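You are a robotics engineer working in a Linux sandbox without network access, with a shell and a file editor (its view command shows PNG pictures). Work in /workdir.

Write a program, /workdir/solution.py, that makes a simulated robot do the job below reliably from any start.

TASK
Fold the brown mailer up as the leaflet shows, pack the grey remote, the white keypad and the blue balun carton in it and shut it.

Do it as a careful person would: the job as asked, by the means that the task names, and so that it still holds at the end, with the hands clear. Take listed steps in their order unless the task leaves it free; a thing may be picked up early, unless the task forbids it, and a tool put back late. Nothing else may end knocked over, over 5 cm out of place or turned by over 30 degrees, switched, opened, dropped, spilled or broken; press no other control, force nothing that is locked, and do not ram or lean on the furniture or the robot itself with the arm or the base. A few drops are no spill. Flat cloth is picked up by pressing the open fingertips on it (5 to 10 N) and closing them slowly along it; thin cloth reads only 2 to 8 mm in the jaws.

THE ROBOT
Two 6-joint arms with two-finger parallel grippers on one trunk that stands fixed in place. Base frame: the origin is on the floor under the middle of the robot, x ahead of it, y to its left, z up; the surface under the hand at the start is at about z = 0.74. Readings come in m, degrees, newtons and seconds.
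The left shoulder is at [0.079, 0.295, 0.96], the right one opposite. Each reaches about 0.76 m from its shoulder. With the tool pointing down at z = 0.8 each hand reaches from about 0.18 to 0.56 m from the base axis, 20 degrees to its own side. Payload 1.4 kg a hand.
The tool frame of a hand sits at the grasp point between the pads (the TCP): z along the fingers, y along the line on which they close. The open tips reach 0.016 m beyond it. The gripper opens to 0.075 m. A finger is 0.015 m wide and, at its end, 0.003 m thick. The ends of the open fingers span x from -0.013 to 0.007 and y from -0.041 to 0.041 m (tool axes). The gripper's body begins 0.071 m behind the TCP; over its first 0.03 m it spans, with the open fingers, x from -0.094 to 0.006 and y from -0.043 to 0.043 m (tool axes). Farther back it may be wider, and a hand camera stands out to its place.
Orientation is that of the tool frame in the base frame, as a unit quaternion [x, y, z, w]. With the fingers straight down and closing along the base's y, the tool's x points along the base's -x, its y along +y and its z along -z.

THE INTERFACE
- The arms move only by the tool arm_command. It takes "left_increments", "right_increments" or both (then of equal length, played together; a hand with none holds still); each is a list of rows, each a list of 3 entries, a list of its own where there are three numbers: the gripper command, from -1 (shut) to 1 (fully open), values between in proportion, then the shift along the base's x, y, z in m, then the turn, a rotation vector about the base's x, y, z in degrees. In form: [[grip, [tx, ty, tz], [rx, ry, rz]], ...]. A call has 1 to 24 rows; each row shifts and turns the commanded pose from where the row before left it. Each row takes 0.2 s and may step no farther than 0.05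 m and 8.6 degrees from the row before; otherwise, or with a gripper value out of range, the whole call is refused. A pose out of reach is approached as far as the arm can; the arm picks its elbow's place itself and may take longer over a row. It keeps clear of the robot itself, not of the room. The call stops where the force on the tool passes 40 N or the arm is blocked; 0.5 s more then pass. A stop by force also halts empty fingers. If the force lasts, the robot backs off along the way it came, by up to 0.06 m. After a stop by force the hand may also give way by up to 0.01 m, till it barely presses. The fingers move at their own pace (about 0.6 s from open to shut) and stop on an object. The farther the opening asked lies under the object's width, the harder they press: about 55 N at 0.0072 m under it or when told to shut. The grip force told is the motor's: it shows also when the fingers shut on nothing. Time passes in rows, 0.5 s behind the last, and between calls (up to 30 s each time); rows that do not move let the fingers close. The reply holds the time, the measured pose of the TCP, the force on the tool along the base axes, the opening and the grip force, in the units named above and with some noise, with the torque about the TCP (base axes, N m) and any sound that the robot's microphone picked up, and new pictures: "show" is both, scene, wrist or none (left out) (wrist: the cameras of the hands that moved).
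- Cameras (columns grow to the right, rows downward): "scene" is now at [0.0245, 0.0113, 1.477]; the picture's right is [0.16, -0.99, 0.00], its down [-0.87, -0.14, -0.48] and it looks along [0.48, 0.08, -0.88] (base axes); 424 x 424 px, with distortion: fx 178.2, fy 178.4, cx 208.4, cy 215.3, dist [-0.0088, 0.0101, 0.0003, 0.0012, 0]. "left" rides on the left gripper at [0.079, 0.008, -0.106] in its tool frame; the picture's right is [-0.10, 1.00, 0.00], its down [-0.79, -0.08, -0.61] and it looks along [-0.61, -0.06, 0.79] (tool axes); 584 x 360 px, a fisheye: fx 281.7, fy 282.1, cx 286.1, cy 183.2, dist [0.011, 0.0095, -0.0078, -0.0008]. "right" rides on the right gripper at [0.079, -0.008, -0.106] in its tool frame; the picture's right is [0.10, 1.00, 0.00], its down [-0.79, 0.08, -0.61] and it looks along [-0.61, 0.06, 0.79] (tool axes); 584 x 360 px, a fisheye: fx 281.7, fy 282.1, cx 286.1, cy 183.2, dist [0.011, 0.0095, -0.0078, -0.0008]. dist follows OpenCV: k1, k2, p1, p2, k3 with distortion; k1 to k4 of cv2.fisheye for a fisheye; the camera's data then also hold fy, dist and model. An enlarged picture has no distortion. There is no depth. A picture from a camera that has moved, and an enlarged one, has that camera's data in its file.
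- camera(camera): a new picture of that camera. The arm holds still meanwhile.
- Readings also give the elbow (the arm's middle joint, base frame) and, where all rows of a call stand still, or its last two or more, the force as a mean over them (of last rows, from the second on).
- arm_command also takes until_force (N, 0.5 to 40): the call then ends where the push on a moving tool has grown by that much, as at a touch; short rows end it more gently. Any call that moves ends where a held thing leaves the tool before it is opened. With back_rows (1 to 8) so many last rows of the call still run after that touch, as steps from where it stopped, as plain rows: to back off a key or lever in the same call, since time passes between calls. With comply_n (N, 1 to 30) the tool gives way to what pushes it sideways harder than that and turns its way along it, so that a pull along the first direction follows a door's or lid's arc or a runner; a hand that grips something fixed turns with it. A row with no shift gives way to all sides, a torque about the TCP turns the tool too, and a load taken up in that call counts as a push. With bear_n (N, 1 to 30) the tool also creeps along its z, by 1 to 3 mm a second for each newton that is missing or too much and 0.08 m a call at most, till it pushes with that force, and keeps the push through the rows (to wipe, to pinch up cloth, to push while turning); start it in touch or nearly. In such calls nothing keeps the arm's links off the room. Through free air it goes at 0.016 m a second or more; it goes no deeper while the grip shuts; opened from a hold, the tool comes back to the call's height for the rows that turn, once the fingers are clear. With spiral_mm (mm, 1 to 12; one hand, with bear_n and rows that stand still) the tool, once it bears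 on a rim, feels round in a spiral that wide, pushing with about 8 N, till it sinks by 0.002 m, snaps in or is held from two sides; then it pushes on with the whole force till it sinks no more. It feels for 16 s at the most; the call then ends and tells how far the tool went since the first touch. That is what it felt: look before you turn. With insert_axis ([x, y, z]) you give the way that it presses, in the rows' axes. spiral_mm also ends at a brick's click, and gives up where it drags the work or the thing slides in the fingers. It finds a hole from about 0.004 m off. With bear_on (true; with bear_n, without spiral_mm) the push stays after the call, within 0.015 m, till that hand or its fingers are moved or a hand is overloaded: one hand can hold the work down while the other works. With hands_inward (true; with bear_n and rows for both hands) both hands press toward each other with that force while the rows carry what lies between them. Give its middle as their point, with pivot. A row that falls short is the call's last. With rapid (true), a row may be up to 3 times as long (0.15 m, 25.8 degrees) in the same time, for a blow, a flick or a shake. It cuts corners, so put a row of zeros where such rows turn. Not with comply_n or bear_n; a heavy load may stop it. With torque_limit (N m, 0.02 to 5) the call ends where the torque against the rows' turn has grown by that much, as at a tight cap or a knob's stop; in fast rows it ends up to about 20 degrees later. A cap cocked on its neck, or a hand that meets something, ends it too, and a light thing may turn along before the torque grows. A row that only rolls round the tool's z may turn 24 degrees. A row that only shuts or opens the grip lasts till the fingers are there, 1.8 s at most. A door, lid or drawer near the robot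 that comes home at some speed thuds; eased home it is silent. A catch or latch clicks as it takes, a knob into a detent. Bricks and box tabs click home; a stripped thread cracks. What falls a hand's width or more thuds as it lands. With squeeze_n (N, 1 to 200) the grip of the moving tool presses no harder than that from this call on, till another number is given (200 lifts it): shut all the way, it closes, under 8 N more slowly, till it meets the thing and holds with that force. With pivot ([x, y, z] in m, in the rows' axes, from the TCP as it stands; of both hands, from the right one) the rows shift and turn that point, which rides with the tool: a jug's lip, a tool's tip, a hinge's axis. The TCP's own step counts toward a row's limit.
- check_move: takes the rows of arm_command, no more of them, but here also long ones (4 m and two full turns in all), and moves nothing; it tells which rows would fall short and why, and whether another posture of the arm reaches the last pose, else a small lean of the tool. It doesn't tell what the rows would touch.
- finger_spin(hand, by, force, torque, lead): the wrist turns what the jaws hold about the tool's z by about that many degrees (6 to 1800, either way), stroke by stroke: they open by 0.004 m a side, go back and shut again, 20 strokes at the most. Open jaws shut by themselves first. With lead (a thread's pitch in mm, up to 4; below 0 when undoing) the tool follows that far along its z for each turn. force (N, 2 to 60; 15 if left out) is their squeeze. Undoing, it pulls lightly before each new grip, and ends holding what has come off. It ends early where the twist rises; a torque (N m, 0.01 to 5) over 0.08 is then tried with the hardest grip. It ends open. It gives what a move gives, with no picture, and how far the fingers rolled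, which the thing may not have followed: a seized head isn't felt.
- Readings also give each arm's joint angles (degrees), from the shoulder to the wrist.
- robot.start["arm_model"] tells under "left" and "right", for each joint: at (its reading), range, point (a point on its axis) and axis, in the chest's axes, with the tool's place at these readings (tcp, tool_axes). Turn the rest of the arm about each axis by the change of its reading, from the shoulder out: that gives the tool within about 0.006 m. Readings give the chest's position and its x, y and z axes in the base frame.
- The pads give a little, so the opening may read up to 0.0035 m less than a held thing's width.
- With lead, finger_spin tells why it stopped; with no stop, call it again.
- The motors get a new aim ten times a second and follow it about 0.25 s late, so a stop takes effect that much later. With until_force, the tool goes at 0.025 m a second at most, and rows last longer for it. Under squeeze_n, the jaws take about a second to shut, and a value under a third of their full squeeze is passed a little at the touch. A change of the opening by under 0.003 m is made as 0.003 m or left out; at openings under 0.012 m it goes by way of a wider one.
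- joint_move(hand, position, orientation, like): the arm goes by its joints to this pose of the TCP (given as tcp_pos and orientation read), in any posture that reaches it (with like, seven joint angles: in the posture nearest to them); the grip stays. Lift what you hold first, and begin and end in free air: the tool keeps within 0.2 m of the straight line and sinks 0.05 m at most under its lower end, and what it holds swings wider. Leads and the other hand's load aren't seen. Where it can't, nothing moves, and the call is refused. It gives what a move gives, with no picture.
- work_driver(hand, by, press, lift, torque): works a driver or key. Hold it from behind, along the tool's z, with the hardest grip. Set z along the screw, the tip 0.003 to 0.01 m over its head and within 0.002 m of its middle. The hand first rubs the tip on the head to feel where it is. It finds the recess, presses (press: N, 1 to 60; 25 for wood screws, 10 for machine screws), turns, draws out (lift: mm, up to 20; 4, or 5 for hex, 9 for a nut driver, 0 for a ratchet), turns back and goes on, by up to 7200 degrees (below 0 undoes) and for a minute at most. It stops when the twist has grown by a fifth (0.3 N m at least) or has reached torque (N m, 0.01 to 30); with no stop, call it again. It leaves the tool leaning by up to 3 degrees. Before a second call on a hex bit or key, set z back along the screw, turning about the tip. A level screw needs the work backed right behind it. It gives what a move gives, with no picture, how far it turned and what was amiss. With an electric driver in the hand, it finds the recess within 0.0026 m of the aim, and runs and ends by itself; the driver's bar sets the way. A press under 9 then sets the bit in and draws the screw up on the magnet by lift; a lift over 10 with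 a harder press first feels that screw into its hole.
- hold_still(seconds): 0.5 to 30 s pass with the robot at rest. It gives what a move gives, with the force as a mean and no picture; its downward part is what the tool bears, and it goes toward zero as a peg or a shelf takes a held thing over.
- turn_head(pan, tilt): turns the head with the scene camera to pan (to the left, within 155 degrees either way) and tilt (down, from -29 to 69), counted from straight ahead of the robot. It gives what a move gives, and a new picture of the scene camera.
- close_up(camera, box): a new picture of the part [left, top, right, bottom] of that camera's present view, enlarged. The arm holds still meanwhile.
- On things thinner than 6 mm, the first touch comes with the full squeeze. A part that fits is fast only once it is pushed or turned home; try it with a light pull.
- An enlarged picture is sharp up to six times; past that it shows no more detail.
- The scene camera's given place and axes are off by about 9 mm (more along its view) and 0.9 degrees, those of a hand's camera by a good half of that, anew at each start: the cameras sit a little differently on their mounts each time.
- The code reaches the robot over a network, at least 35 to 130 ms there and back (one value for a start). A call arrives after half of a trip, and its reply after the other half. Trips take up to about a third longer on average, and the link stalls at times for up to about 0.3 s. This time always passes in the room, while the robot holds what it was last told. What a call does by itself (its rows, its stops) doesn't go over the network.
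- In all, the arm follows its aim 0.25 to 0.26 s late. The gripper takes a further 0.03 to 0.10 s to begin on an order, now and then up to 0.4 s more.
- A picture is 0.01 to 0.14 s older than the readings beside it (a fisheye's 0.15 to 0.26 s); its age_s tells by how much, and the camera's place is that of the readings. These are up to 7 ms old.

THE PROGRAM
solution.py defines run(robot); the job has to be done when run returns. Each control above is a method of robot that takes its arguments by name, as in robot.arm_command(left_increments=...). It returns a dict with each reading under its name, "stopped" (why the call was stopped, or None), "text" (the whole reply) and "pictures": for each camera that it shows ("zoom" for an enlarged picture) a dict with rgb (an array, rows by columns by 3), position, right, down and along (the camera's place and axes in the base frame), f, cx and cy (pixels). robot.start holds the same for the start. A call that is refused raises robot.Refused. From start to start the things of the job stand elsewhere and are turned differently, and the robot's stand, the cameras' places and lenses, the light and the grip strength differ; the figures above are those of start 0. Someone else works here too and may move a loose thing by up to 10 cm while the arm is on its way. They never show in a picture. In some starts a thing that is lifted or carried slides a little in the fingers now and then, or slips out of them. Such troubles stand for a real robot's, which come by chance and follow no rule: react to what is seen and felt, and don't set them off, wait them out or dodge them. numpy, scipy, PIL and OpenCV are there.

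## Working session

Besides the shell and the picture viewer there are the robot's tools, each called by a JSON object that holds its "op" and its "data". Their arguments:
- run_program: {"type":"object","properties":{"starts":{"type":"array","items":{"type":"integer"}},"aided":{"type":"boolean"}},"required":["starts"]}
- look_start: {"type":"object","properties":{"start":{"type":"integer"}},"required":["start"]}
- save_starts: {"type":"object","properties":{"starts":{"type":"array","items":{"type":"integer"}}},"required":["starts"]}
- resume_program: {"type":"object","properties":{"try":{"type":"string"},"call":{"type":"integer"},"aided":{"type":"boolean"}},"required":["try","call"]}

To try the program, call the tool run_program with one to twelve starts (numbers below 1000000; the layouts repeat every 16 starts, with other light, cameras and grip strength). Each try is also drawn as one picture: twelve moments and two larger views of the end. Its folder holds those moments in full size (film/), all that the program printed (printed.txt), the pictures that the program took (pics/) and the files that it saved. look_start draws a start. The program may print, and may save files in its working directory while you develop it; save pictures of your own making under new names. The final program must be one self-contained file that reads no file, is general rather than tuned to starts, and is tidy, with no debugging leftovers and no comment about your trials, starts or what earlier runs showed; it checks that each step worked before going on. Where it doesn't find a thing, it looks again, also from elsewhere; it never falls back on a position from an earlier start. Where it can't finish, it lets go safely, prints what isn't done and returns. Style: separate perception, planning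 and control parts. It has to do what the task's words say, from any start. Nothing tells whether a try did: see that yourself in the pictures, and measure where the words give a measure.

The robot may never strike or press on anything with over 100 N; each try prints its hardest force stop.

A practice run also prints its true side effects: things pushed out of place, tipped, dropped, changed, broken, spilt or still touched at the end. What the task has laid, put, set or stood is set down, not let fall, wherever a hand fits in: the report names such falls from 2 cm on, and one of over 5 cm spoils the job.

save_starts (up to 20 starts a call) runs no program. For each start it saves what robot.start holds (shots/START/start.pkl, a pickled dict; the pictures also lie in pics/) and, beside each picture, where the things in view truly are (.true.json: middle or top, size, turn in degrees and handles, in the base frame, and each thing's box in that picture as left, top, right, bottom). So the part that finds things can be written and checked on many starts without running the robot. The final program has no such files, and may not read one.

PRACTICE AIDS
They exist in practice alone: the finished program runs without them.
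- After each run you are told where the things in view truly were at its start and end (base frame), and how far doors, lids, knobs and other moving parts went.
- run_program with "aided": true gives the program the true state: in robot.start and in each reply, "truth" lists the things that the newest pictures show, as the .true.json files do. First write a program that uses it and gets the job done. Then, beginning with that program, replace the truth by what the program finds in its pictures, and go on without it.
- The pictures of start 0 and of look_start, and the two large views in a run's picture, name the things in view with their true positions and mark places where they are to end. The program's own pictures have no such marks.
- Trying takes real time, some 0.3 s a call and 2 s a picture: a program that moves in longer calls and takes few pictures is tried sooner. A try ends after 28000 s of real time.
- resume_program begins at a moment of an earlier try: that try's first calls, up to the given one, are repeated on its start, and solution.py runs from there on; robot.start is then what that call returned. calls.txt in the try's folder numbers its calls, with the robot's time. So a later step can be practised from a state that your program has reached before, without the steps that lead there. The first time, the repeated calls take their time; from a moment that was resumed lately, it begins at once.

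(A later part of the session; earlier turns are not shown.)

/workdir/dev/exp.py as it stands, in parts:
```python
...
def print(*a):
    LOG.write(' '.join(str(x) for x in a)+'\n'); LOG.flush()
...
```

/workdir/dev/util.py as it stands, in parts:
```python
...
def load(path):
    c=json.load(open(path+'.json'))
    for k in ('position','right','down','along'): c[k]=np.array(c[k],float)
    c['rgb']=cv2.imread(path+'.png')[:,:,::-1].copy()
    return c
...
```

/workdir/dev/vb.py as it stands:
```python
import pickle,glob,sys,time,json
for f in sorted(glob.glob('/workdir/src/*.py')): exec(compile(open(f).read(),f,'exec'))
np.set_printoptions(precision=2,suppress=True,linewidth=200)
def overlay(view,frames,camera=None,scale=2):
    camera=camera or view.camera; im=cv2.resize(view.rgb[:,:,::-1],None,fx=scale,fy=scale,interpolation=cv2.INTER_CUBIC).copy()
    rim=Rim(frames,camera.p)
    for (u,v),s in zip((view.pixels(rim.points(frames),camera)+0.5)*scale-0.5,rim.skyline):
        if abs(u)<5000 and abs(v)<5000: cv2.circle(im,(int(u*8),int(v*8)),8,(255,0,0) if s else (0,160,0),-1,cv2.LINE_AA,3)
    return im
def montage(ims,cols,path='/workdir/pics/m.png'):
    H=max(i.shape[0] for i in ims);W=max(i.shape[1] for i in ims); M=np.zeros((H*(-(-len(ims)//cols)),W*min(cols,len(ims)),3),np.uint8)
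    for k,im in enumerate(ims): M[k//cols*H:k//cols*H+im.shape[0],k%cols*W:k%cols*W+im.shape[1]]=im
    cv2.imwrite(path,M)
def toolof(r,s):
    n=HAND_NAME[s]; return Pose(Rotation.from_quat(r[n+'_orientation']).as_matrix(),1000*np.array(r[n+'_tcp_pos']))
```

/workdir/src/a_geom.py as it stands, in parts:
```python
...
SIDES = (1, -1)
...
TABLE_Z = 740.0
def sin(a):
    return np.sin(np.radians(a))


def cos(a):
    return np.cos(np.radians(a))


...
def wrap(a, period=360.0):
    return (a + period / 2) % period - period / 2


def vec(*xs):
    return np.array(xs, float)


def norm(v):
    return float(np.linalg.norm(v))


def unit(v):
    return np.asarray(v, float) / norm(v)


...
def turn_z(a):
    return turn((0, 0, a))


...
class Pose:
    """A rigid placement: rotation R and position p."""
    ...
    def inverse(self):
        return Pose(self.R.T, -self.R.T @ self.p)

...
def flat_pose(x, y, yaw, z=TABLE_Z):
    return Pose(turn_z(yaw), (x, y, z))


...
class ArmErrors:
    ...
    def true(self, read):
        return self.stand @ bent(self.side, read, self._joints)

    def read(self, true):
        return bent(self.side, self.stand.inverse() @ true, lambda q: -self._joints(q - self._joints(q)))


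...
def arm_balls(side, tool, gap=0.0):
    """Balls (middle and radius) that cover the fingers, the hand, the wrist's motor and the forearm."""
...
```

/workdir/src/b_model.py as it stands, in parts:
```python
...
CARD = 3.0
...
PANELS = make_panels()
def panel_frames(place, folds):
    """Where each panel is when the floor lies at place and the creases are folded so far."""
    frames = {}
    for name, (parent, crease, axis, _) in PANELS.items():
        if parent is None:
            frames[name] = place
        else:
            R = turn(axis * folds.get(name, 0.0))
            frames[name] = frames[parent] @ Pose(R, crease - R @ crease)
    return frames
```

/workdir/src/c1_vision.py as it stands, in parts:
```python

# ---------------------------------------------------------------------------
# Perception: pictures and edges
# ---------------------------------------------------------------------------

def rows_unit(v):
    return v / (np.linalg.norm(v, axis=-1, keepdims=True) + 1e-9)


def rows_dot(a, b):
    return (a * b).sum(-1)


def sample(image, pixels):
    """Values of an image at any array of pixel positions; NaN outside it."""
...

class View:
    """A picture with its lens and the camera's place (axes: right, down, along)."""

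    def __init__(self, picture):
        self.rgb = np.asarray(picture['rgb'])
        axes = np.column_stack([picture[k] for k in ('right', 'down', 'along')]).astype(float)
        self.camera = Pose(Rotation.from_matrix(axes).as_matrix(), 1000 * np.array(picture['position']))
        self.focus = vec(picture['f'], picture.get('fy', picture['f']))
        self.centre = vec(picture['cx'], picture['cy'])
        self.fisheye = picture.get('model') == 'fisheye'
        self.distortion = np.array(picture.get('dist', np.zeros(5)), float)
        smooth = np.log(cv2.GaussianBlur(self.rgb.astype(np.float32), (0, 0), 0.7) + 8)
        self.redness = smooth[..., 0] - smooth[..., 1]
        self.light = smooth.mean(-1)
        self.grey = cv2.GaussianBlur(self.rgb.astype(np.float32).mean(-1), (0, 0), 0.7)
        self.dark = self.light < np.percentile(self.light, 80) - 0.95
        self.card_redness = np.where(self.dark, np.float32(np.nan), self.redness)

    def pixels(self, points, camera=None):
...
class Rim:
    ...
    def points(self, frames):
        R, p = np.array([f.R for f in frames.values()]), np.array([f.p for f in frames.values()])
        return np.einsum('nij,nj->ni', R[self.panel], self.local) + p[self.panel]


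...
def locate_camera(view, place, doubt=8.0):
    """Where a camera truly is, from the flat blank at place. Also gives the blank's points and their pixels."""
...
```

View /workdir/pics/m.png

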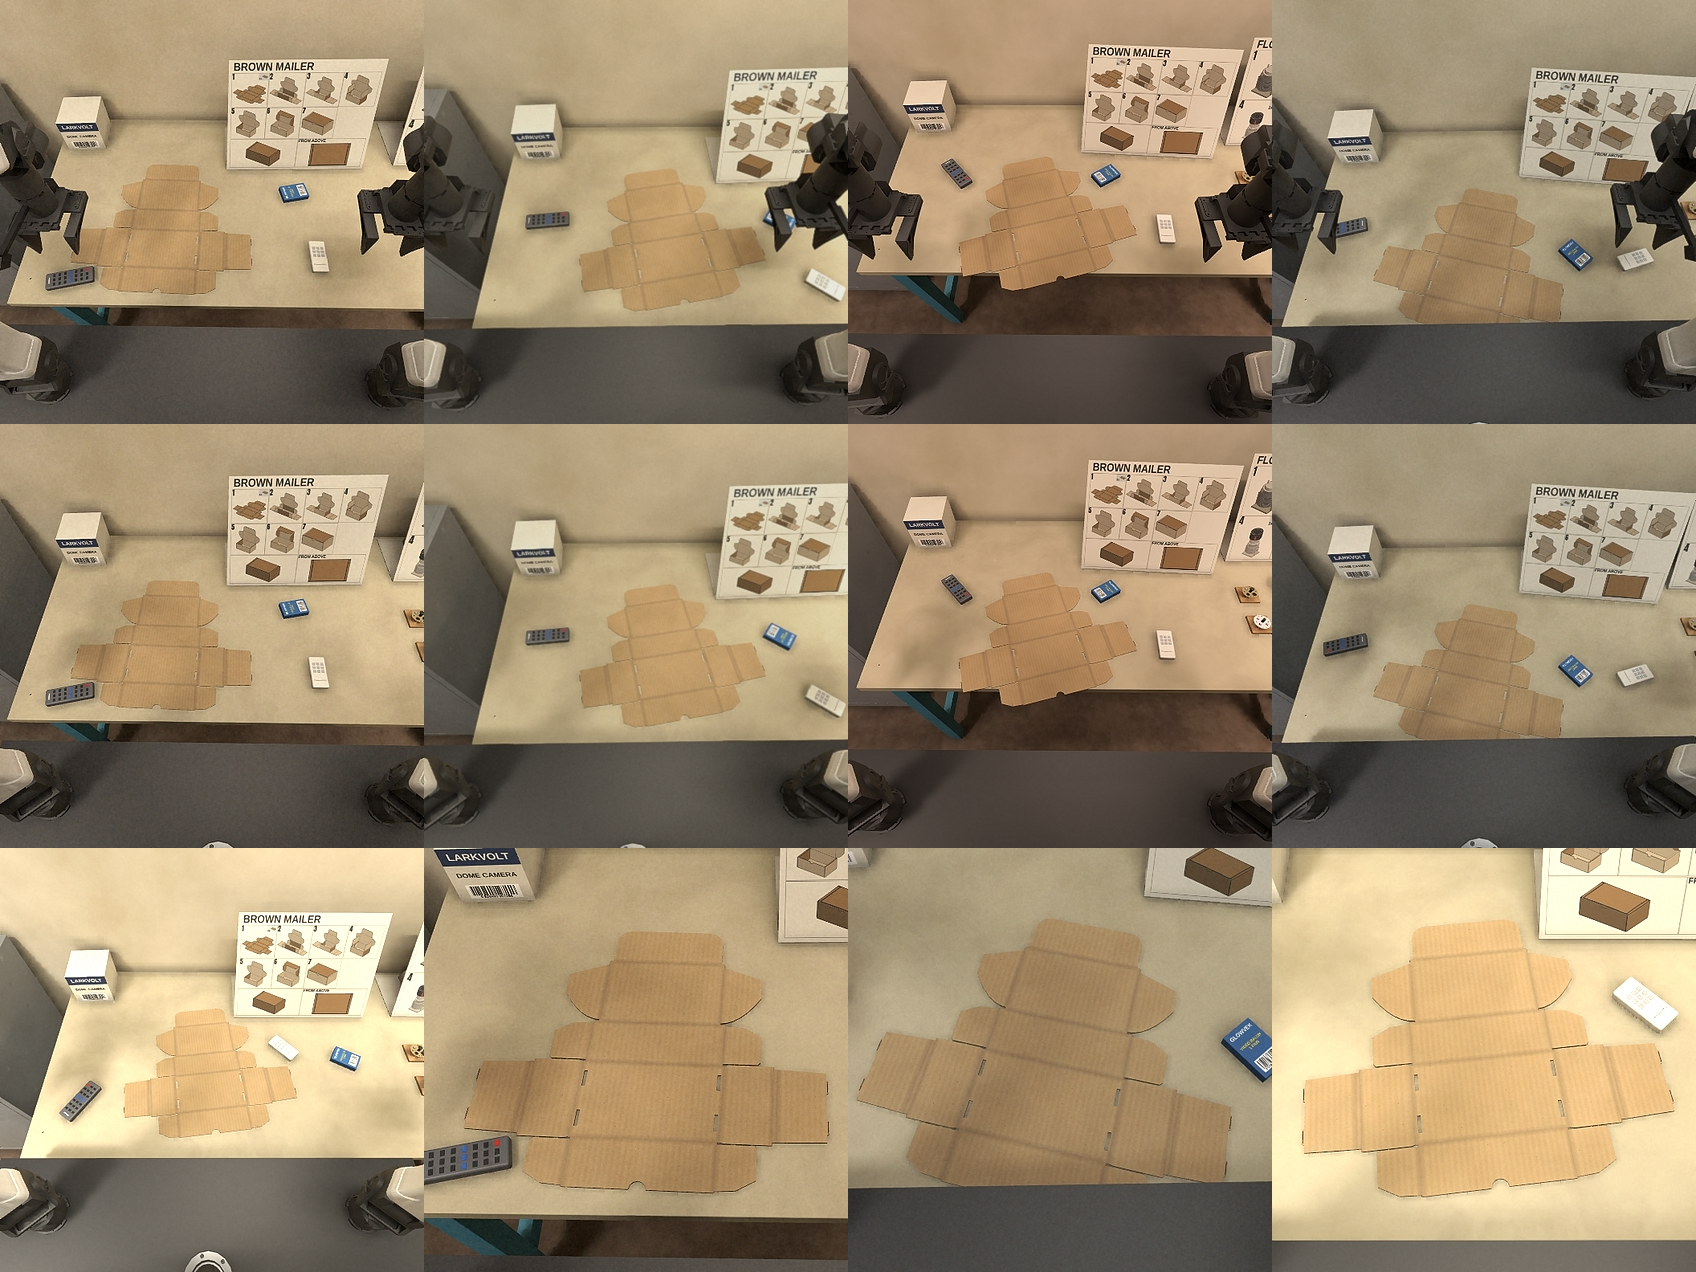

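```bash
cd /workdir; cat > src/c3_table.py <<'EOF'


# ---------------------------------------------------------------------------
# Perception: the table from above
# ---------------------------------------------------------------------------

class Plan:
    """A picture laid out on a level plane; rows run along x and columns along y."""

    def __init__(self, view, low, high, height, cell):
        self.low, self.cell, self.height, self.eye = np.array(low, float), cell, height, view.camera.p
        self.xy = np.stack(np.meshgrid(*(np.arange(a, b, cell) for a, b in zip(low, high)), indexing='ij'), -1).astype(float)
        pixels = view.pixels(np.dstack([self.xy, np.full(self.xy.shape[:2], TABLE_Z + height)]))
        self.redness, self.yellowness, self.light = (
            sample(np.where(view.hidden, np.float32(np.nan), layer), pixels) for layer in (view.redness, view.yellowness, view.light))

    def table_colour(self):
        """Redness, yellowness and lightness of the bare top: the commonest tan that is paler than card."""
        lit = self.light > np.nanpercentile(self.light, 75) - 0.6
        lit &= self.yellowness > np.nanpercentile(self.yellowness[lit], 50) - 0.25
        lit &= self.redness < np.nanpercentile(self.redness[lit], 35) + 0.04
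        return [np.median(layer[lit]) for layer in (self.redness, self.yellowness, self.light)]

    def stencil(self, outlines, radius):
        """Outlines about the origin, filled, as a square picture."""
        half = int(radius / self.cell) + 1
        picture = np.zeros((8 * half + 4,) * 2, np.uint8)
        for outline in outlines:
            cv2.fillPoly(picture, [np.round(16 * (4 * (outline[:, 1::-1] / self.cell + half) + 1.5)).astype(np.int32)], 255, shift=4)
        return cv2.resize(picture, (2 * half + 1,) * 2, interpolation=cv2.INTER_AREA).astype(np.float32) / 255

    def best_fit(self, likeness, outlines_at, yaws, band, allowed=True):
        """The place where a shape is most unlike the band round it. Gives that place and the contrast, up to 1."""
        seen, likeness, best = np.isfinite(likeness).astype(np.float32), np.nan_to_num(likeness).astype(np.float32), (-1, None)
        for yaw in yaws:
            outlines = outlines_at(yaw)
            inside = self.stencil(outlines, max(np.abs(o[:, :2]).max() for o in outlines) + band)
            around = cv2.dilate(inside, cv2.getStructuringElement(cv2.MORPH_ELLIPSE, (2 * int(band / self.cell) + 1,) * 2)) - inside
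            share = [cv2.filter2D(likeness, -1, part, borderType=cv2.BORDER_CONSTANT)
                     / np.maximum(cv2.filter2D(seen, -1, part, borderType=cv2.BORDER_CONSTANT), 0.7 * part.sum())
                     for part in (inside, around)]
            contrast = (share[0] - share[1]) * allowed
            cell = np.unravel_index(contrast.argmax(), contrast.shape)
            best = max(best, (contrast[cell], flat_pose(*self.xy[cell], yaw)), key=lambda pair: pair[0])
        return best[1], float(best[0])


def ramp(values, zero, one):
    return np.clip((values - zero) / (one - zero), 0, 1)


def table_plan(view, height=0.0):
    return Plan(view, (190, -660), (860, 580), height, 4)


def blank_outlines(place):
    return [place(np.column_stack([outline, np.zeros(len(outline))])) for _, _, _, outline in PANELS.values()]


def find_blank(view):
    """The flat blank, anywhere on the table."""
    plan = table_plan(view, CARD)
    redness, _, light = plan.table_colour()
    card = ramp(plan.redness - redness, 0.03, 0.09) * (plan.light > light - 0.9)
    place, contrast = plan.best_fit(card, lambda yaw: blank_outlines(flat_pose(0, 0, yaw)), range(0, 360, 4), 20)
    return place if contrast > 0.45 else None


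def find_item(view, item, near=None, level=0.0):
    """An item lying at some level above the table, anywhere or near a point. Its x runs along its length."""
    height = level + ITEM_HEIGHT / 2
    if near is None:
        plan = table_plan(view, height)
        _, yellowness, light = plan.table_colour()
        rough, contrast = plan.best_fit(item_likeness(plan, item, yellowness, light),
                                        lambda yaw: [turn_z(yaw).dot(item_corners(item).T).T], range(0, 180, 10), 16)
        return find_item(view, item, rough.p, level) if contrast > 0.3 else None
    plan = Plan(view, near[:2] - 170, near[:2] + 170, height, 2)
    _, yellowness, light = plan.table_colour()
    likeness, place = item_likeness(plan, item, yellowness, light), flat_pose(*near[:2], 0)
    for yaws in (np.arange(0, 180, 10), np.arange(-7, 8)):
        skirt = (place.p - plan.eye) * ITEM_HEIGHT / 2 / (plan.eye[2] - TABLE_Z - height)

        def silhouette(yaw):
            corners = item_corners(item) @ turn_z(yaw).T
            corners = np.vstack([corners + skirt, corners - skirt])
            return [corners[ConvexHull(corners[:, :2]).vertices]]
        place, contrast = plan.best_fit(likeness, silhouette, place.yaw + yaws, 10)
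    return place if contrast > 0.5 else None


def item_likeness(plan, item, table_yellowness, table_light):
    """How much each cell looks like a part of this item: none of them is tan, and each has its own shade."""
    paler, lighter = table_yellowness - plan.yellowness, plan.light - table_light
    foreign, size = ramp(paler, 0.05, 0.13), 2 * int(16 / plan.cell) + 1

    def nearby(mask):
        return cv2.blur(np.nan_to_num(mask * foreign), (size, size)) / (cv2.blur(np.nan_to_num(foreign), (size, size)) + 0.02)
    blue, bright = nearby(paler > 0.8), nearby(lighter > -0.35)
    shade = {'remote': (1 - ramp(blue, 0.3, 0.5)) * (1 - ramp(bright, 0.2, 0.5)),
             'keypad': (1 - ramp(blue, 0.03, 0.15)) * ramp(bright, 0.4, 0.7),
             'balun carton': ramp(blue, 0.15, 0.35)}
    return foreign * shade[item]


def bare_table(view):
    """The table's plan, and which of its cells show table or card."""
    plan = table_plan(view)
    redness, yellowness, light = plan.table_colour()
    bare = (plan.yellowness > yellowness - 0.09) & (plan.redness > redness - 0.07) & (plan.light > light - 0.75)
    return plan, cv2.medianBlur(bare.astype(np.uint8), 5) > 0
EOF
python3 - <<'EOF'
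p='/workdir/src/b_model.py'; s=open(p).read()
s+='''

# ---------------------------------------------------------------------------
# The items, in the order of packing, with their length and width
# ---------------------------------------------------------------------------

ITEMS = {'remote': (118.0, 42.0), 'keypad': (88.0, 42.0), 'balun carton': (76.0, 50.0)}
ITEM_HEIGHT = 16.0


def item_corners(item):
    return np.array([(1, 1, 0), (-1, 1, 0), (-1, -1, 0), (1, -1, 0)]) * (*ITEMS[item], 0) / 2
'''
open(p,'w').write(s)
p='/workdir/src/c1_vision.py'; s=open(p).read()
s=s.replace('''    """A picture with its lens and the camera's place (axes: right, down, along)."""

    def __init__(self, picture):
        self.rgb = np.asarray(picture['rgb'])
        axes = np.column_stack([picture[k] for k in ('right', 'down', 'along')]).astype(float)
        self.camera = Pose(Rotation.from_matrix(axes).as_matrix(), 1000 * np.array(picture['position']))
''','''    """A picture with its lens and the camera's place (axes: right, down, along). Balls mark what the arms hide."""

    def __init__(self, picture, camera=None, balls=()):
        self.rgb = np.asarray(picture['rgb'])
        self.camera = camera or given_camera(picture)
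''')
s=s.replace('''class View:''','''def given_camera(picture):
    axes = np.column_stack([picture[k] for k in ('right', 'down', 'along')]).astype(float)
    return Pose(Rotation.from_matrix(axes).as_matrix(), 1000 * np.array(picture['position']))


class View:''')
s=s.replace('''        self.light = smooth.mean(-1)
''','''        self.yellowness = smooth[..., 1] - smooth[..., 2]
        self.light = smooth.mean(-1)
''')
s=s.replace('''        self.dark = self.light < np.percentile(self.light, 80) - 0.95
        self.card_redness = np.where(self.dark, np.float32(np.nan), self.redness)
''','''        self.hidden = self._behind(balls)
        dark = self.light < np.percentile(self.light, 80) - 0.95
        self.card_redness = np.where(dark | self.hidden, np.float32(np.nan), self.redness)

    def _behind(self, balls):
        mask, angles = np.zeros(self.light.shape, np.uint8), np.arange(0, 360, 20)
        for *middle, radius in balls:
            sight = vec(*middle) - self.camera.p
            if sight @ self.camera.R[:, 2] > radius + 10:
                across = unit(np.cross(sight, self.camera.R[:, 1]))
                ring = middle + radius * (np.outer(cos(angles), across) + np.outer(sin(angles), np.cross(unit(sight), across)))
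                cv2.fillConvexPoly(mask, np.clip(self.pixels(ring), -9999, 9999).astype(np.int32), 1)
        return mask > 0
''')
open(p,'w').write(s)
EOF
cat > dev/w4.py <<'EOF'
exec(open('/workdir/dev/vb.py').read())
TN={'remote':'grey remote','keypad':'white keypad','balun carton':'blue balun carton'}
def tp(t,d=0): return flat_pose(1000*t['centre'][0],1000*t['centre'][1],t['yaw']+d)
ims=[]
for f in sorted(glob.glob('runs/*/cal.pkl')):
    D=pickle.load(open(f,'rb'))
    if not isinstance(D,dict): continue
    T=D['truth']; t=time.time(); v=View(D['wide']); B=find_blank(v); B0=tp(T['brown mailer']); t1=time.time()-t
    v.camera,_=locate_camera(View(D['blank']),B0)
    print(f[5:16],'chest',D['wide_r']['chest position'],np.round(table_plan(v).table_colour(),2),'blank',(B.p-B0.p)[:2],round(wrap(B.yaw-B0.yaw)),'%.1fs'%t1,end=' ')
    for it in ITEMS:
        P=find_item(v,it); P0=tp(T[TN[it]],90); print(it[:3],None if P is None else ((P.p-P0.p)[:2],round(wrap(P.yaw-P0.yaw,180))),end=' ')
    print('%.1fs'%(time.time()-t))
    plan,bare=bare_table(v); _,y,l=plan.table_colour()
    im=np.dstack([np.nan_to_num(item_likeness(plan,it,y,l)) for it in ('balun carton','keypad','remote')])*255; im=np.maximum(im,bare[...,None]*70)
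    ims.append(cv2.resize(im[::-1,::-1].astype(np.uint8),None,fx=1.5,fy=1.5))
montage(ims,3)
EOF
python3 dev/w4.py
```

```text
091_start16 chest [0.0001, -0.0001, 0.9599] [0.12 0.24 5.16] blank [  1. -21.] 0 1.0s rem (array([3., 4.]), -1) key (array([ 4., -1.]), -6) bal None 1.9s
091_start17 chest [0.0002, 0.0001, 0.9601] [0.1  0.25 5.14] blank [5. 9.] 0 0.9s rem (array([0., 2.]), -4) key (array([196.,  60.]), 3) bal None 1.9s
091_start18 chest [-0.0001, 0.0002, 0.96] [0.17 0.25 5.12] blank [-16.   3.] -1 1.0s rem (array([8., 1.]), -3) key (array([2., 0.]), -6) bal None 2.0s
091_start20 chest [0.0, 0.0001, 0.96] [0.08 0.2  5.07] blank [ 2. 12.] 0 1.0s rem (array([0., 2.]), 3) key (array([4., 2.]), 2) bal None 2.0s
091_start21 chest [0.0, 0.0001, 0.9598] [0.09 0.24 5.39] blank [9. 6.] -1 1.0s rem (array([135., 149.]), 32) key (array([4., 0.]), -1) bal None 2.0s
```

View /workdir/pics/m.png

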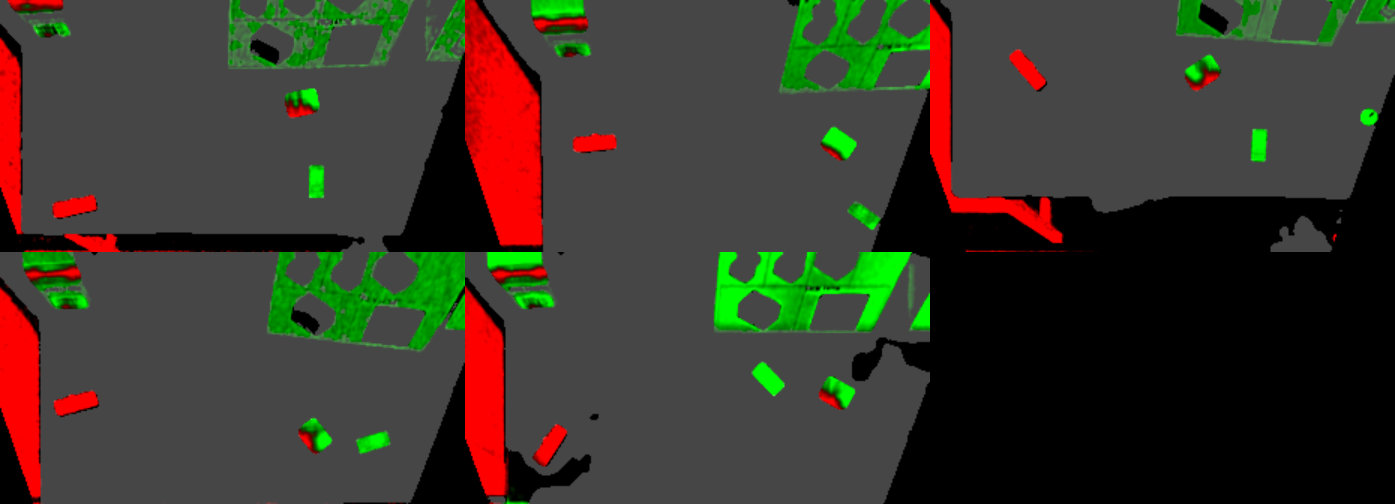

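```bash
cd /workdir; cat > dev/w5.py <<'EOF'
exec(open('/workdir/dev/vb.py').read())
TN={'remote':'grey remote','keypad':'white keypad','balun carton':'blue balun carton'}
def tp(t,d=0): return flat_pose(1000*t['centre'][0],1000*t['centre'][1],t['yaw']+d)
ims=[]
for f in sorted(glob.glob('runs/091*/cal.pkl')):
    D=pickle.load(open(f,'rb')); T=D['truth']; v=View(D['wide']); B0=tp(T['brown mailer'])
    v.camera,_=locate_camera(View(D['blank']),B0); plan=table_plan(v,8); r,y,l=plan.table_colour()
    ims+=[cv2.applyColorMap(np.clip(np.nan_to_num(x)*k+128,0,255).astype(np.uint8)[::-1,::-1],cv2.COLORMAP_TURBO) for x,k in ((plan.redness-r,600),(plan.yellowness-y,500),(plan.redness+plan.yellowness-r-y,350),(plan.light-l,128))]
    print(f[9:16],np.round((r,y,l),2))
    for it in ITEMS:
        P=tp(T[TN[it]],90); L,W=ITEMS[it]; g=np.array([(a,b,16) for a in np.linspace(-L/2+6,L/2-6,20) for b in np.linspace(-W/2+6,W/2-6,10)]); px=v.pixels(P(g))
        print('   ',it[:3],*[np.round(np.nanpercentile(sample(im,px)-c,(10,50,90)),2) for im,c in ((v.redness,r),(v.yellowness,y),(v.light,l))])
montage([cv2.resize(i,None,fx=1.3,fy=1.3) for i in ims],4)
EOF
python3 dev/w5.py
```

```text
start16 [0.12 0.24 5.16]
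    rem [-0.11 -0.07 -0.04] [-0.28 -0.19 -0.16] [-0.83 -0.51 -0.44]
    key [-0.06 -0.05 -0.05] [-0.14 -0.12 -0.11] [0.14 0.25 0.29]
    bal [-0.46 -0.3  -0.09] [-0.51 -0.36 -0.19] [-0.45 -0.23  0.09]
start17 [0.1  0.25 5.14]
    rem [-0.11 -0.06 -0.02] [-0.31 -0.18 -0.11] [-0.78 -0.57 -0.46]
    key [-0.06 -0.04 -0.04] [-0.12 -0.11 -0.1 ] [-0.    0.15  0.22]
    bal [-0.46 -0.28 -0.1 ] [-0.49 -0.36 -0.19] [-0.35 -0.17  0.14]
start18 [0.17 0.25 5.12]
    rem [-0.14 -0.06 -0.04] [-0.33 -0.19 -0.15] [-0.84 -0.64 -0.51]
    key [-0.07 -0.06 -0.05] [-0.14 -0.13 -0.11] [0.15 0.26 0.3 ]
    bal [-0.46 -0.31 -0.11] [-0.49 -0.37 -0.22] [-0.47 -0.25  0.08]
start20 [0.08 0.2  5.07]
    rem [-0.1  -0.06 -0.02] [-0.29 -0.19 -0.13] [-1.   -0.74 -0.64]
    key [-0.05 -0.04 -0.03] [-0.14 -0.12 -0.11] [0.06 0.18 0.27]
    bal [-0.43 -0.25 -0.08] [-0.52 -0.37 -0.17] [-0.44 -0.25  0.13]
start21 [0.09 0.24 5.4 ]
    rem [-0.09 -0.06 -0.02] [-0.24 -0.18 -0.13] [-0.84 -0.57 -0.39]
    key [-0.09 -0.09 -0.08] [-0.24 -0.21 -0.19] [0.14 0.16 0.17]
    bal [-0.46 -0.27 -0.09] [-0.5  -0.34 -0.19] [-0.4  -0.2   0.08]
```

View /workdir/pics/m.png

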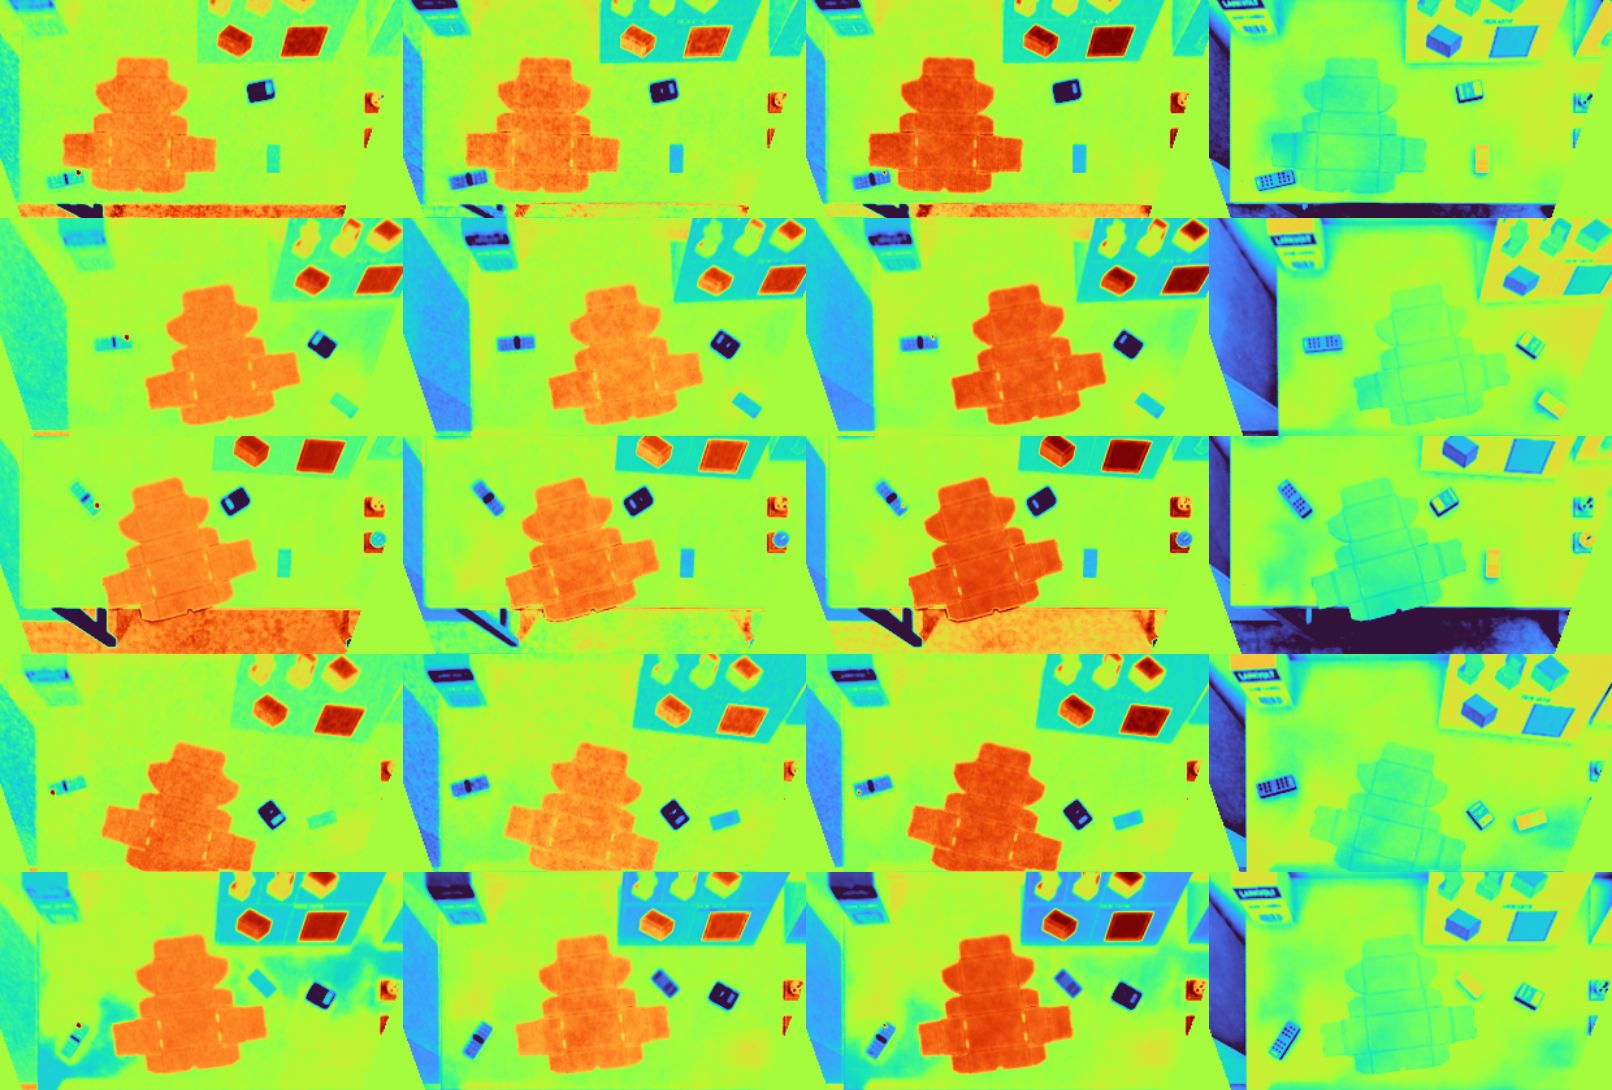

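```bash
cd /workdir; cat > dev/w6.py <<'EOF'
exec(open('/workdir/dev/vb.py').read())
rows=[];ims={}
for k in range(56):
    st=pickle.load(open(f'shots/{k}/start.pkl','rb')); row=[k]
    for c in ('scene','left','right'):
        v=View(st['pictures'][c]); g=np.array([(x,y,740) for x in range(330,640,10) for y in range(-450,300,10)]); px=v.pixels(g)
        rgb=np.stack([sample(v.rgb[...,i].astype(np.float32),px) for i in range(3)],-1); rgb=rgb[np.isfinite(rgb[:,0])]
        row+=list(np.percentile(rgb,85,axis=0).round()); ims[k,c]=v.rgb[:,:,::-1]
    rows.append(row)
rows=np.array(rows).astype(int)
for j in (3,6,9): o=np.argsort(rows[:,j]); print(rows[o[[0,1,-6,-5,-4,-3,-2,-1]]][:,[0,j-2,j-1,j]].tolist())
o=np.argsort(rows[:,3]); o2=np.argsort(rows[:,9]); o3=np.argsort(rows[:,6])
montage([cv2.resize(ims[k,'scene'][110:290,70:362],None,fx=2,fy=2) for k in o[[0,-2,-1]]]+[ims[o2[0],'right'],ims[o2[-1],'right'],ims[o3[-1],'left']],3)
EOF
python3 dev/w6.py
```

```text
[[24, 147, 135, 106], [3, 168, 144, 109], [41, 238, 224, 175], [21, 251, 226, 176], [32, 243, 228, 181], [23, 238, 212, 182], [2, 253, 235, 183], [8, 254, 232, 199]]
[[31, 198, 169, 127], [5, 180, 163, 132], [16, 255, 240, 187], [34, 252, 236, 187], [41, 255, 241, 187], [21, 255, 241, 189], [2, 255, 254, 200], [54, 255, 254, 209]]
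[[45, 186, 158, 115], [31, 186, 164, 124], [48, 228, 215, 178], [34, 254, 236, 184], [22, 255, 237, 187], [47, 252, 239, 188], [11, 237, 230, 191], [23, 255, 239, 207]]
```

View /workdir/pics/m.png

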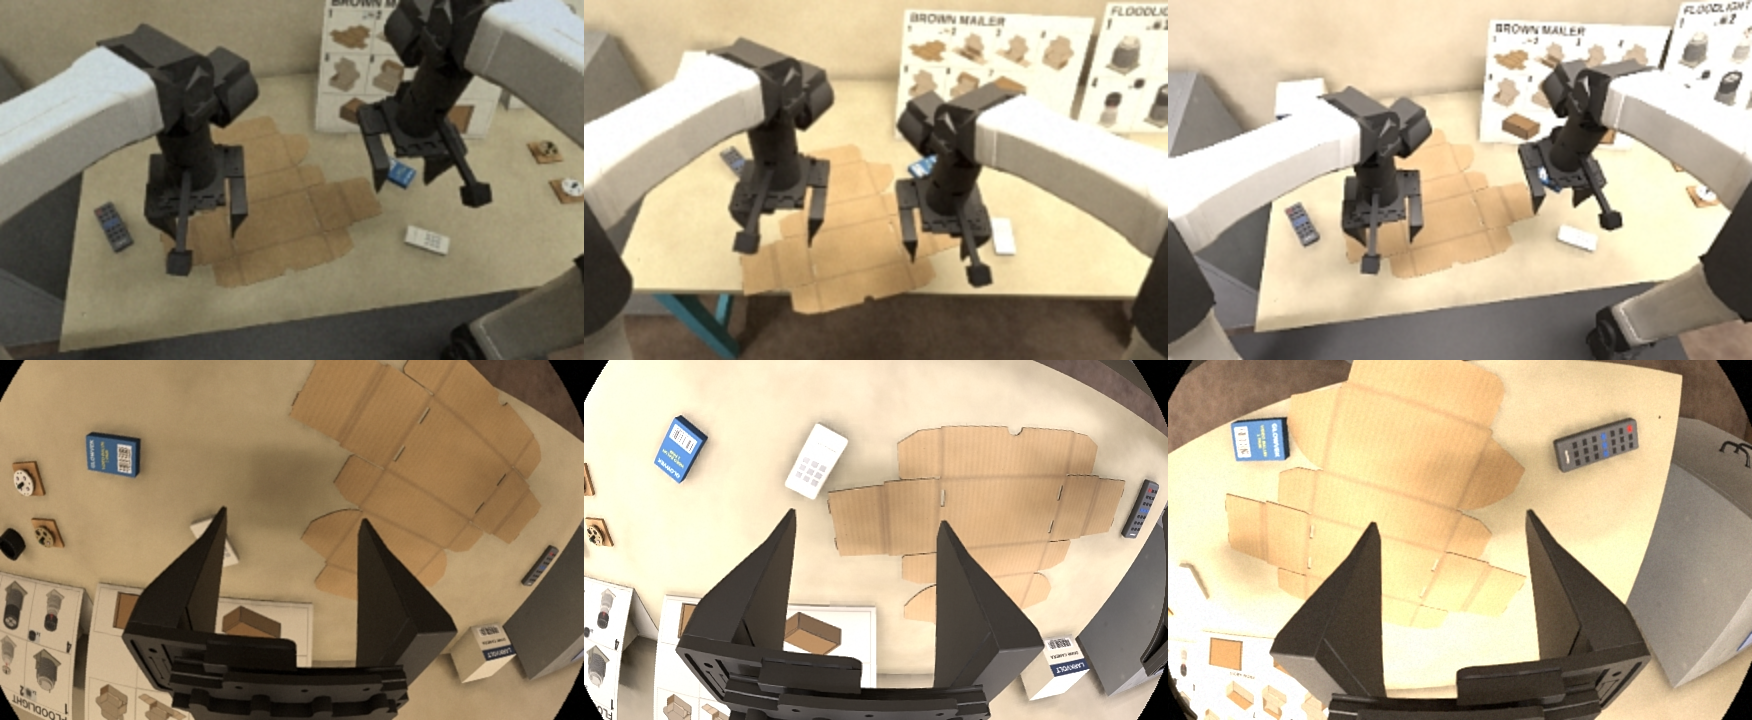

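```bash
cd /workdir; cat > src/c3_table.py <<'EOF'


# ---------------------------------------------------------------------------
# Perception: the table from above
# ---------------------------------------------------------------------------

def ramp(values, zero, one):
    return np.clip((values - zero) / (one - zero), 0, 1)


class Plan:
    """A picture laid out on a level plane, rows along x and columns along y. Its colours are relative to the bare top's."""

    def __init__(self, view, low, high, height, cell):
        self.low, self.cell = np.array(low, float), cell
        self.xy = np.stack(np.meshgrid(*(np.arange(a, b, cell) for a, b in zip(low, high)), indexing='ij'), -1).astype(float)
        pixels = view.pixels(np.dstack([self.xy, np.full(self.xy.shape[:2], TABLE_Z + height)]))
        redness, yellowness, light, self.green = (sample(np.where(view.hidden, np.float32(np.nan), layer), pixels) for layer in (
            view.redness, view.yellowness, view.light, view.rgb[..., 1].astype(np.float32)))
        top = light > np.nanpercentile(light, 75) - 0.5
        top &= yellowness < np.percentile(yellowness[top], 35) + 0.07
        self.redness, self.yellowness, self.light = (layer - np.median(layer[top]) for layer in (redness, yellowness, light))

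    def cells(self, points):
        return tuple(np.clip(np.round((points[..., k] - self.low[k]) / self.cell), 0, self.xy.shape[k] - 1).astype(int) for k in (0, 1))

    def backdrop(self, layer):
        """A layer without the small things in it."""
        coarse = np.clip(100 * np.nan_to_num(layer) + 128.5, 0, 255).astype(np.uint8)
        return (cv2.medianBlur(coarse, 2 * int(60 / self.cell) + 1) - 128.0) / 100

    def disc(self, radius):
        return cv2.getStructuringElement(cv2.MORPH_ELLIPSE, (2 * int(radius / self.cell) + 1,) * 2)

    def stencil(self, outlines, margin):
        """Outlines about the origin, filled, as a square picture."""
        half = int((max(np.abs(outline[:, :2]).max() for outline in outlines) + margin) / self.cell) + 1
        picture = np.zeros((8 * half + 4,) * 2, np.uint8)
        for outline in outlines:
            corners = 4 * (outline[:, 1::-1] / self.cell + half) + 1.5
            cv2.fillPoly(picture, [np.round(16 * corners).astype(np.int32)], 255, shift=4)
        return cv2.resize(picture, (2 * half + 1,) * 2, interpolation=cv2.INTER_AREA).astype(np.float32) / 255

    def best_fit(self, likeness, outlines_at, yaws, band):
        """The place where a shape is most unlike the band round it, and that contrast, from 0 to 1."""
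        seen, likeness = np.isfinite(likeness).astype(np.float32), np.nan_to_num(likeness).astype(np.float32)
        fits = []
        for yaw in yaws:
            inside = self.stencil(outlines_at(yaw), band)
            shares = [cv2.filter2D(likeness, -1, part, borderType=cv2.BORDER_CONSTANT)
                      / np.maximum(cv2.filter2D(seen, -1, part, borderType=cv2.BORDER_CONSTANT), 0.7 * part.sum())
                      for part in (inside, cv2.dilate(inside, self.disc(band)) - inside)]
            contrast = shares[0] - shares[1]
            cell = np.unravel_index(contrast.argmax(), contrast.shape)
            fits.append((flat_pose(*self.xy[cell], yaw), float(contrast[cell])))
        return max(fits, key=lambda fit: fit[1])


def table_plan(view, height):
    return Plan(view, (170, -660), (860, 580), height, 4)


def find_blank(view):
    """The flat blank, anywhere on the table, or None."""
    plan = table_plan(view, CARD)
    card = ramp(plan.redness + plan.yellowness, 0.08, 0.2) * (plan.light > -0.9)
    place, contrast = plan.best_fit(card, lambda yaw: blank_outlines(flat_pose(0, 0, yaw)), range(0, 360, 4), 20)
    return place if contrast > 0.45 else None


def item_likeness(plan, item):
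    """How much each cell looks like a part of this item: none of them is tan, and each has its own shade."""
    foreign = ramp(np.minimum(plan.backdrop(plan.yellowness), 0) - plan.yellowness, 0.03, 0.09)
    weight, size = np.nan_to_num(foreign), (2 * int(22 / plan.cell) + 1,) * 2
    blue, bright = (cv2.blur(weight * mask, size) / (cv2.blur(weight, size) + 0.02)
                    for mask in (plan.redness < -0.2, plan.light - plan.backdrop(plan.light) > -0.15))
    shade = {'remote': ramp(blue, 0.35, 0.2) * ramp(bright, 0.5, 0.25),
             'keypad': ramp(blue, 0.15, 0.03) * ramp(bright, 0.3, 0.6),
             'balun carton': ramp(blue, 0.12, 0.3)}
    return foreign * shade[item]


def find_item(view, item, near=None, level=0.0):
    """An item that lies at some level above the table, anywhere or near a point, or None. Its x runs along its length."""
    height = level + ITEM_HEIGHT / 2

    def fit(plan, about, yaws):
        sides = (about - view.camera.p) * ITEM_HEIGHT / 2 / (view.camera.p[2] - TABLE_Z - height)

        def silhouette(yaw):
            corners = item_corners(item) @ turn_z(yaw).T
            corners = np.vstack([corners + sides, corners - sides])
            return [corners[ConvexHull(corners[:, :2]).vertices]]
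        return plan.best_fit(item_likeness(plan, item), silhouette, yaws, 3 * plan.cell + 4)

    if near is None:
        near = fit(table_plan(view, height), view.camera.p, range(0, 180, 10))[0].p
    plan = Plan(view, near[:2] - 170, near[:2] + 170, height, 2)
    place, _ = fit(plan, near, range(0, 180, 10))
    place, contrast = fit(plan, place.p, place.yaw + np.arange(-7, 8))
    return place if contrast > 0.55 else None


def free_table(view, items):
    """The table's plan and the cells of its top that hold nothing but the mailer and the items (name: place)."""
    plan = table_plan(view, 0)
    free = ((plan.yellowness > -0.055) | (plan.green > 250) & (plan.yellowness > -0.15)) & (plan.light > -0.8)
    for item, place in items.items():
        local = np.abs(place.inverse()(np.dstack([plan.xy, np.full(free.shape, TABLE_Z)]))[..., :2])
        free |= (local < np.array(ITEMS[item]) / 2 + 18).all(-1) & (plan.backdrop(plan.light) > -0.6)
    free = cv2.morphologyEx(cv2.medianBlur(free.astype(np.uint8), 3), cv2.MORPH_OPEN, plan.disc(12))
    _, labels, sizes, _ = cv2.connectedComponentsWithStats(free)
    return plan, labels == 1 + sizes[1:, cv2.CC_STAT_AREA].argmax()
EOF
python3 - <<'EOF'
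p='/workdir/src/b_model.py'; s=open(p).read()
s=s.replace('''    return frames

''','''    return frames


def blank_outlines(place):
    return [place(np.column_stack([outline, np.zeros(len(outline))])) for _, _, _, outline in PANELS.values()]

''',1)
open(p,'w').write(s)
EOF
cat > dev/w4.py <<'EOF'
exec(open('/workdir/dev/vb.py').read())
TN={'remote':'grey remote','keypad':'white keypad','balun carton':'blue balun carton'}
def tp(t,d=0): return flat_pose(1000*t['centre'][0],1000*t['centre'][1],t['yaw']+d)
ims=[]
for f in sorted(glob.glob('runs/*/cal.pkl')):
    D=pickle.load(open(f,'rb'))
    if not isinstance(D,dict): continue
    T=D['truth']; t=time.time(); v=View(D['wide']); B=find_blank(v); B0=tp(T['brown mailer']); t1=time.time()-t
    v.camera,_=locate_camera(View(D['blank']),B0); its={}
    print(f[5:16],'blank',(B.p-B0.p)[:2],round(wrap(B.yaw-B0.yaw)),'%.1fs'%t1,end=' ')
    for it in ITEMS:
        P=find_item(v,it); P0=tp(T[TN[it]],90); print(it[:3],None if P is None else (*(P.p-P0.p)[:2].round().astype(int).tolist(),round(wrap(P.yaw-P0.yaw,180))),end=' ')
        if P: its[it]=P
    print('%.1fs'%(time.time()-t))
    plan,bare=free_table(v,its)
    im=np.dstack([np.nan_to_num(item_likeness(plan,it)) for it in ('balun carton','keypad','remote')])*255; im=np.maximum(im,bare[...,None]*70)
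    ims.append(cv2.resize(im[::-1,::-1].astype(np.uint8),None,fx=1.5,fy=1.5))
montage(ims,3)
EOF
python3 dev/w4.py
cat > dev/w7.py <<'EOF'
exec(open('/workdir/dev/vb.py').read())
TN={'remote':'grey remote','keypad':'white keypad','balun carton':'blue balun carton'}
def tp(t,d=0): return flat_pose(1000*t['centre'][0],1000*t['centre'][1],t['yaw']+d)
for k in range(0,56):
    st=pickle.load(open(f'shots/{k}/start.pkl','rb')); T={}
    for c in ('scene','left','right'): T.update({t['name']:t for t in json.load(open(f'shots/{k}/pics/000_{c}.true.json'))['things']})
    balls=np.vstack([arm_balls(s,toolof(st,s),75)+(0,0,0,8) for s in SIDES]); v=View(st['pictures']['scene'],balls=balls); out=''
    B=find_blank(v); B0=tp(T['brown mailer'])
    if B is None or norm(B.p-B0.p)>35 or abs(wrap(B.yaw-B0.yaw))>5: out+=' blank %s'%(B and ((B.p-B0.p).round(),round(wrap(B.yaw-B0.yaw))),)
    for it in ITEMS:
        if TN[it] not in T: continue
        P0=tp(T[TN[it]],90); px=v.pixels(P0(item_corners(it)*1.2)); hid=np.nanmean(sample(v.hidden.astype(np.float32),px)); P=find_item(v,it)
        if (P is None and hid<0.3) or (P is not None and (norm(P.p-P0.p)>35 or abs(wrap(P.yaw-P0.yaw,180))>12)): out+=' %s hid %.1f %s'%(it[:3],hid,P and ((P.p-P0.p)[:2].round().tolist(),round(wrap(P.yaw-P0.yaw,180))))
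    if out: print(k,out)
EOF
python3 dev/w7.py 2>&1 | tail -40
```

```text
091_start16 blank [  1. -21.] 0 1.0s rem (3, 4, -1) key (4, -1, -3) bal (-2, 3, -2) 2.2s
091_start17 blank [5. 9.] 0 1.0s rem (0, 2, -3) key (2, -4, 7) bal (0, 0, 1) 2.2s
091_start18 blank [-16.   3.] -1 1.0s rem (8, 1, -1) key (2, 0, -3) bal (2, -2, -3) 2.2s
091_start20 blank [ 2. 12.] 0 1.0s rem (0, 0, 3) key (4, 0, 2) bal (5, 3, 1) 2.2s
091_start21 blank [ 9. 10.] -1 1.0s rem (3, 1, -2) key (4, 0, -1) bal (3, 5, -1) 2.1s
1  blank (array([-11., -83.,   0.]), 16) rem hid 0.8 ([312.0, -388.0], -77)
3  bal hid 0.0 ([-1.0, -24.0], -76)
5  key hid 1.0 ([188.0, 86.0], 47)
6  key hid 0.8 ([194.0, 226.0], -90)
7  bal hid 0.0 ([17.0, 8.0], -90)
8  blank (array([  2., -80.,   0.]), 21)
9  bal hid 0.2 ([-12.0, -21.0], -14)
12  blank (array([-99., -68.,   0.]), -97) bal hid 0.5 ([-10.0, -20.0], -55)
13  bal hid 0.2 ([7.0, 0.0], -71)
14  rem hid 0.5 ([258.0, -355.0], 60) bal hid 0.0 ([1.0, -28.0], -80)
15  blank (array([ 19., -65.,   0.]), 15)
17  blank (array([  9., -71.,   0.]), 20)
18  blank (array([-40., -29.,   0.]), -13) bal hid 0.2 ([-18.0, 8.0], 44)
19  key hid 1.0 ([-11.0, -10.0], 24)
21  key hid 0.3 ([18.0, 10.0], -14)
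22  key hid 0.5 ([194.0, 222.0], -88)
23  blank (array([  5., -77.,   0.]), 22)
24  bal hid 0.8 ([-8.0, -18.0], -85)
26  bal hid 0.2 ([35.0, 3.0], -6)
27  rem hid 1.0 ([226.0, -369.0], 1) key hid 0.0 ([31.0, -33.0], 2) bal hid 0.0 ([22.0, -38.0], 1)
28  blank (array([-107.,   -4.,    0.]), -113) key hid 0.8 ([256.0, 24.0], 64)
29  key hid 1.0 ([135.0, 140.0], 61)
30  bal hid 0.0 ([33.0, -48.0], -86)
31  bal hid 0.2 ([25.0, -16.0], -86)
34  key hid 1.0 ([316.0, 178.0], -89)
36  rem hid 0.3 ([-110.0, 134.0], 75)
38  key hid 0.2 None
39  bal hid 0.2 ([19.0, -12.0], 75)
40  rem hid 0.5 ([303.0, -351.0], -10)
41  rem hid 1.0 ([270.0, -321.0], -85) bal hid 0.0 ([-22.0, -31.0], 11)
44  key hid 0.8 ([-234.0, 794.0], 76) bal hid 0.5 ([2.0, -6.0], -13)
45  bal hid 0.2 ([15.0, -22.0], -81)
46  blank (array([-127.,   12.,    0.]), -136) rem hid 0.5 ([318.0, -387.0], 60) key hid 0.2 None
47  bal hid 0.0 ([7.0, -4.0], -75)
49  rem hid 0.5 ([342.0, -296.0], -73)
50  bal hid 0.2 ([-344.0, 518.0], -57)
51  blank (array([ 34., -17.,   0.]), -2) rem hid 0.0 ([39.0, -3.0], 7) key hid 0.0 ([41.0, -24.0], -1) bal hid 0.0 ([41.0, -40.0], -89)
55  blank (array([   5., -109.,    0.]), 18) rem hid 0.0 ([14.0, 33.0], 2) bal hid 0.0 ([23.0, 2.0], 78)
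```

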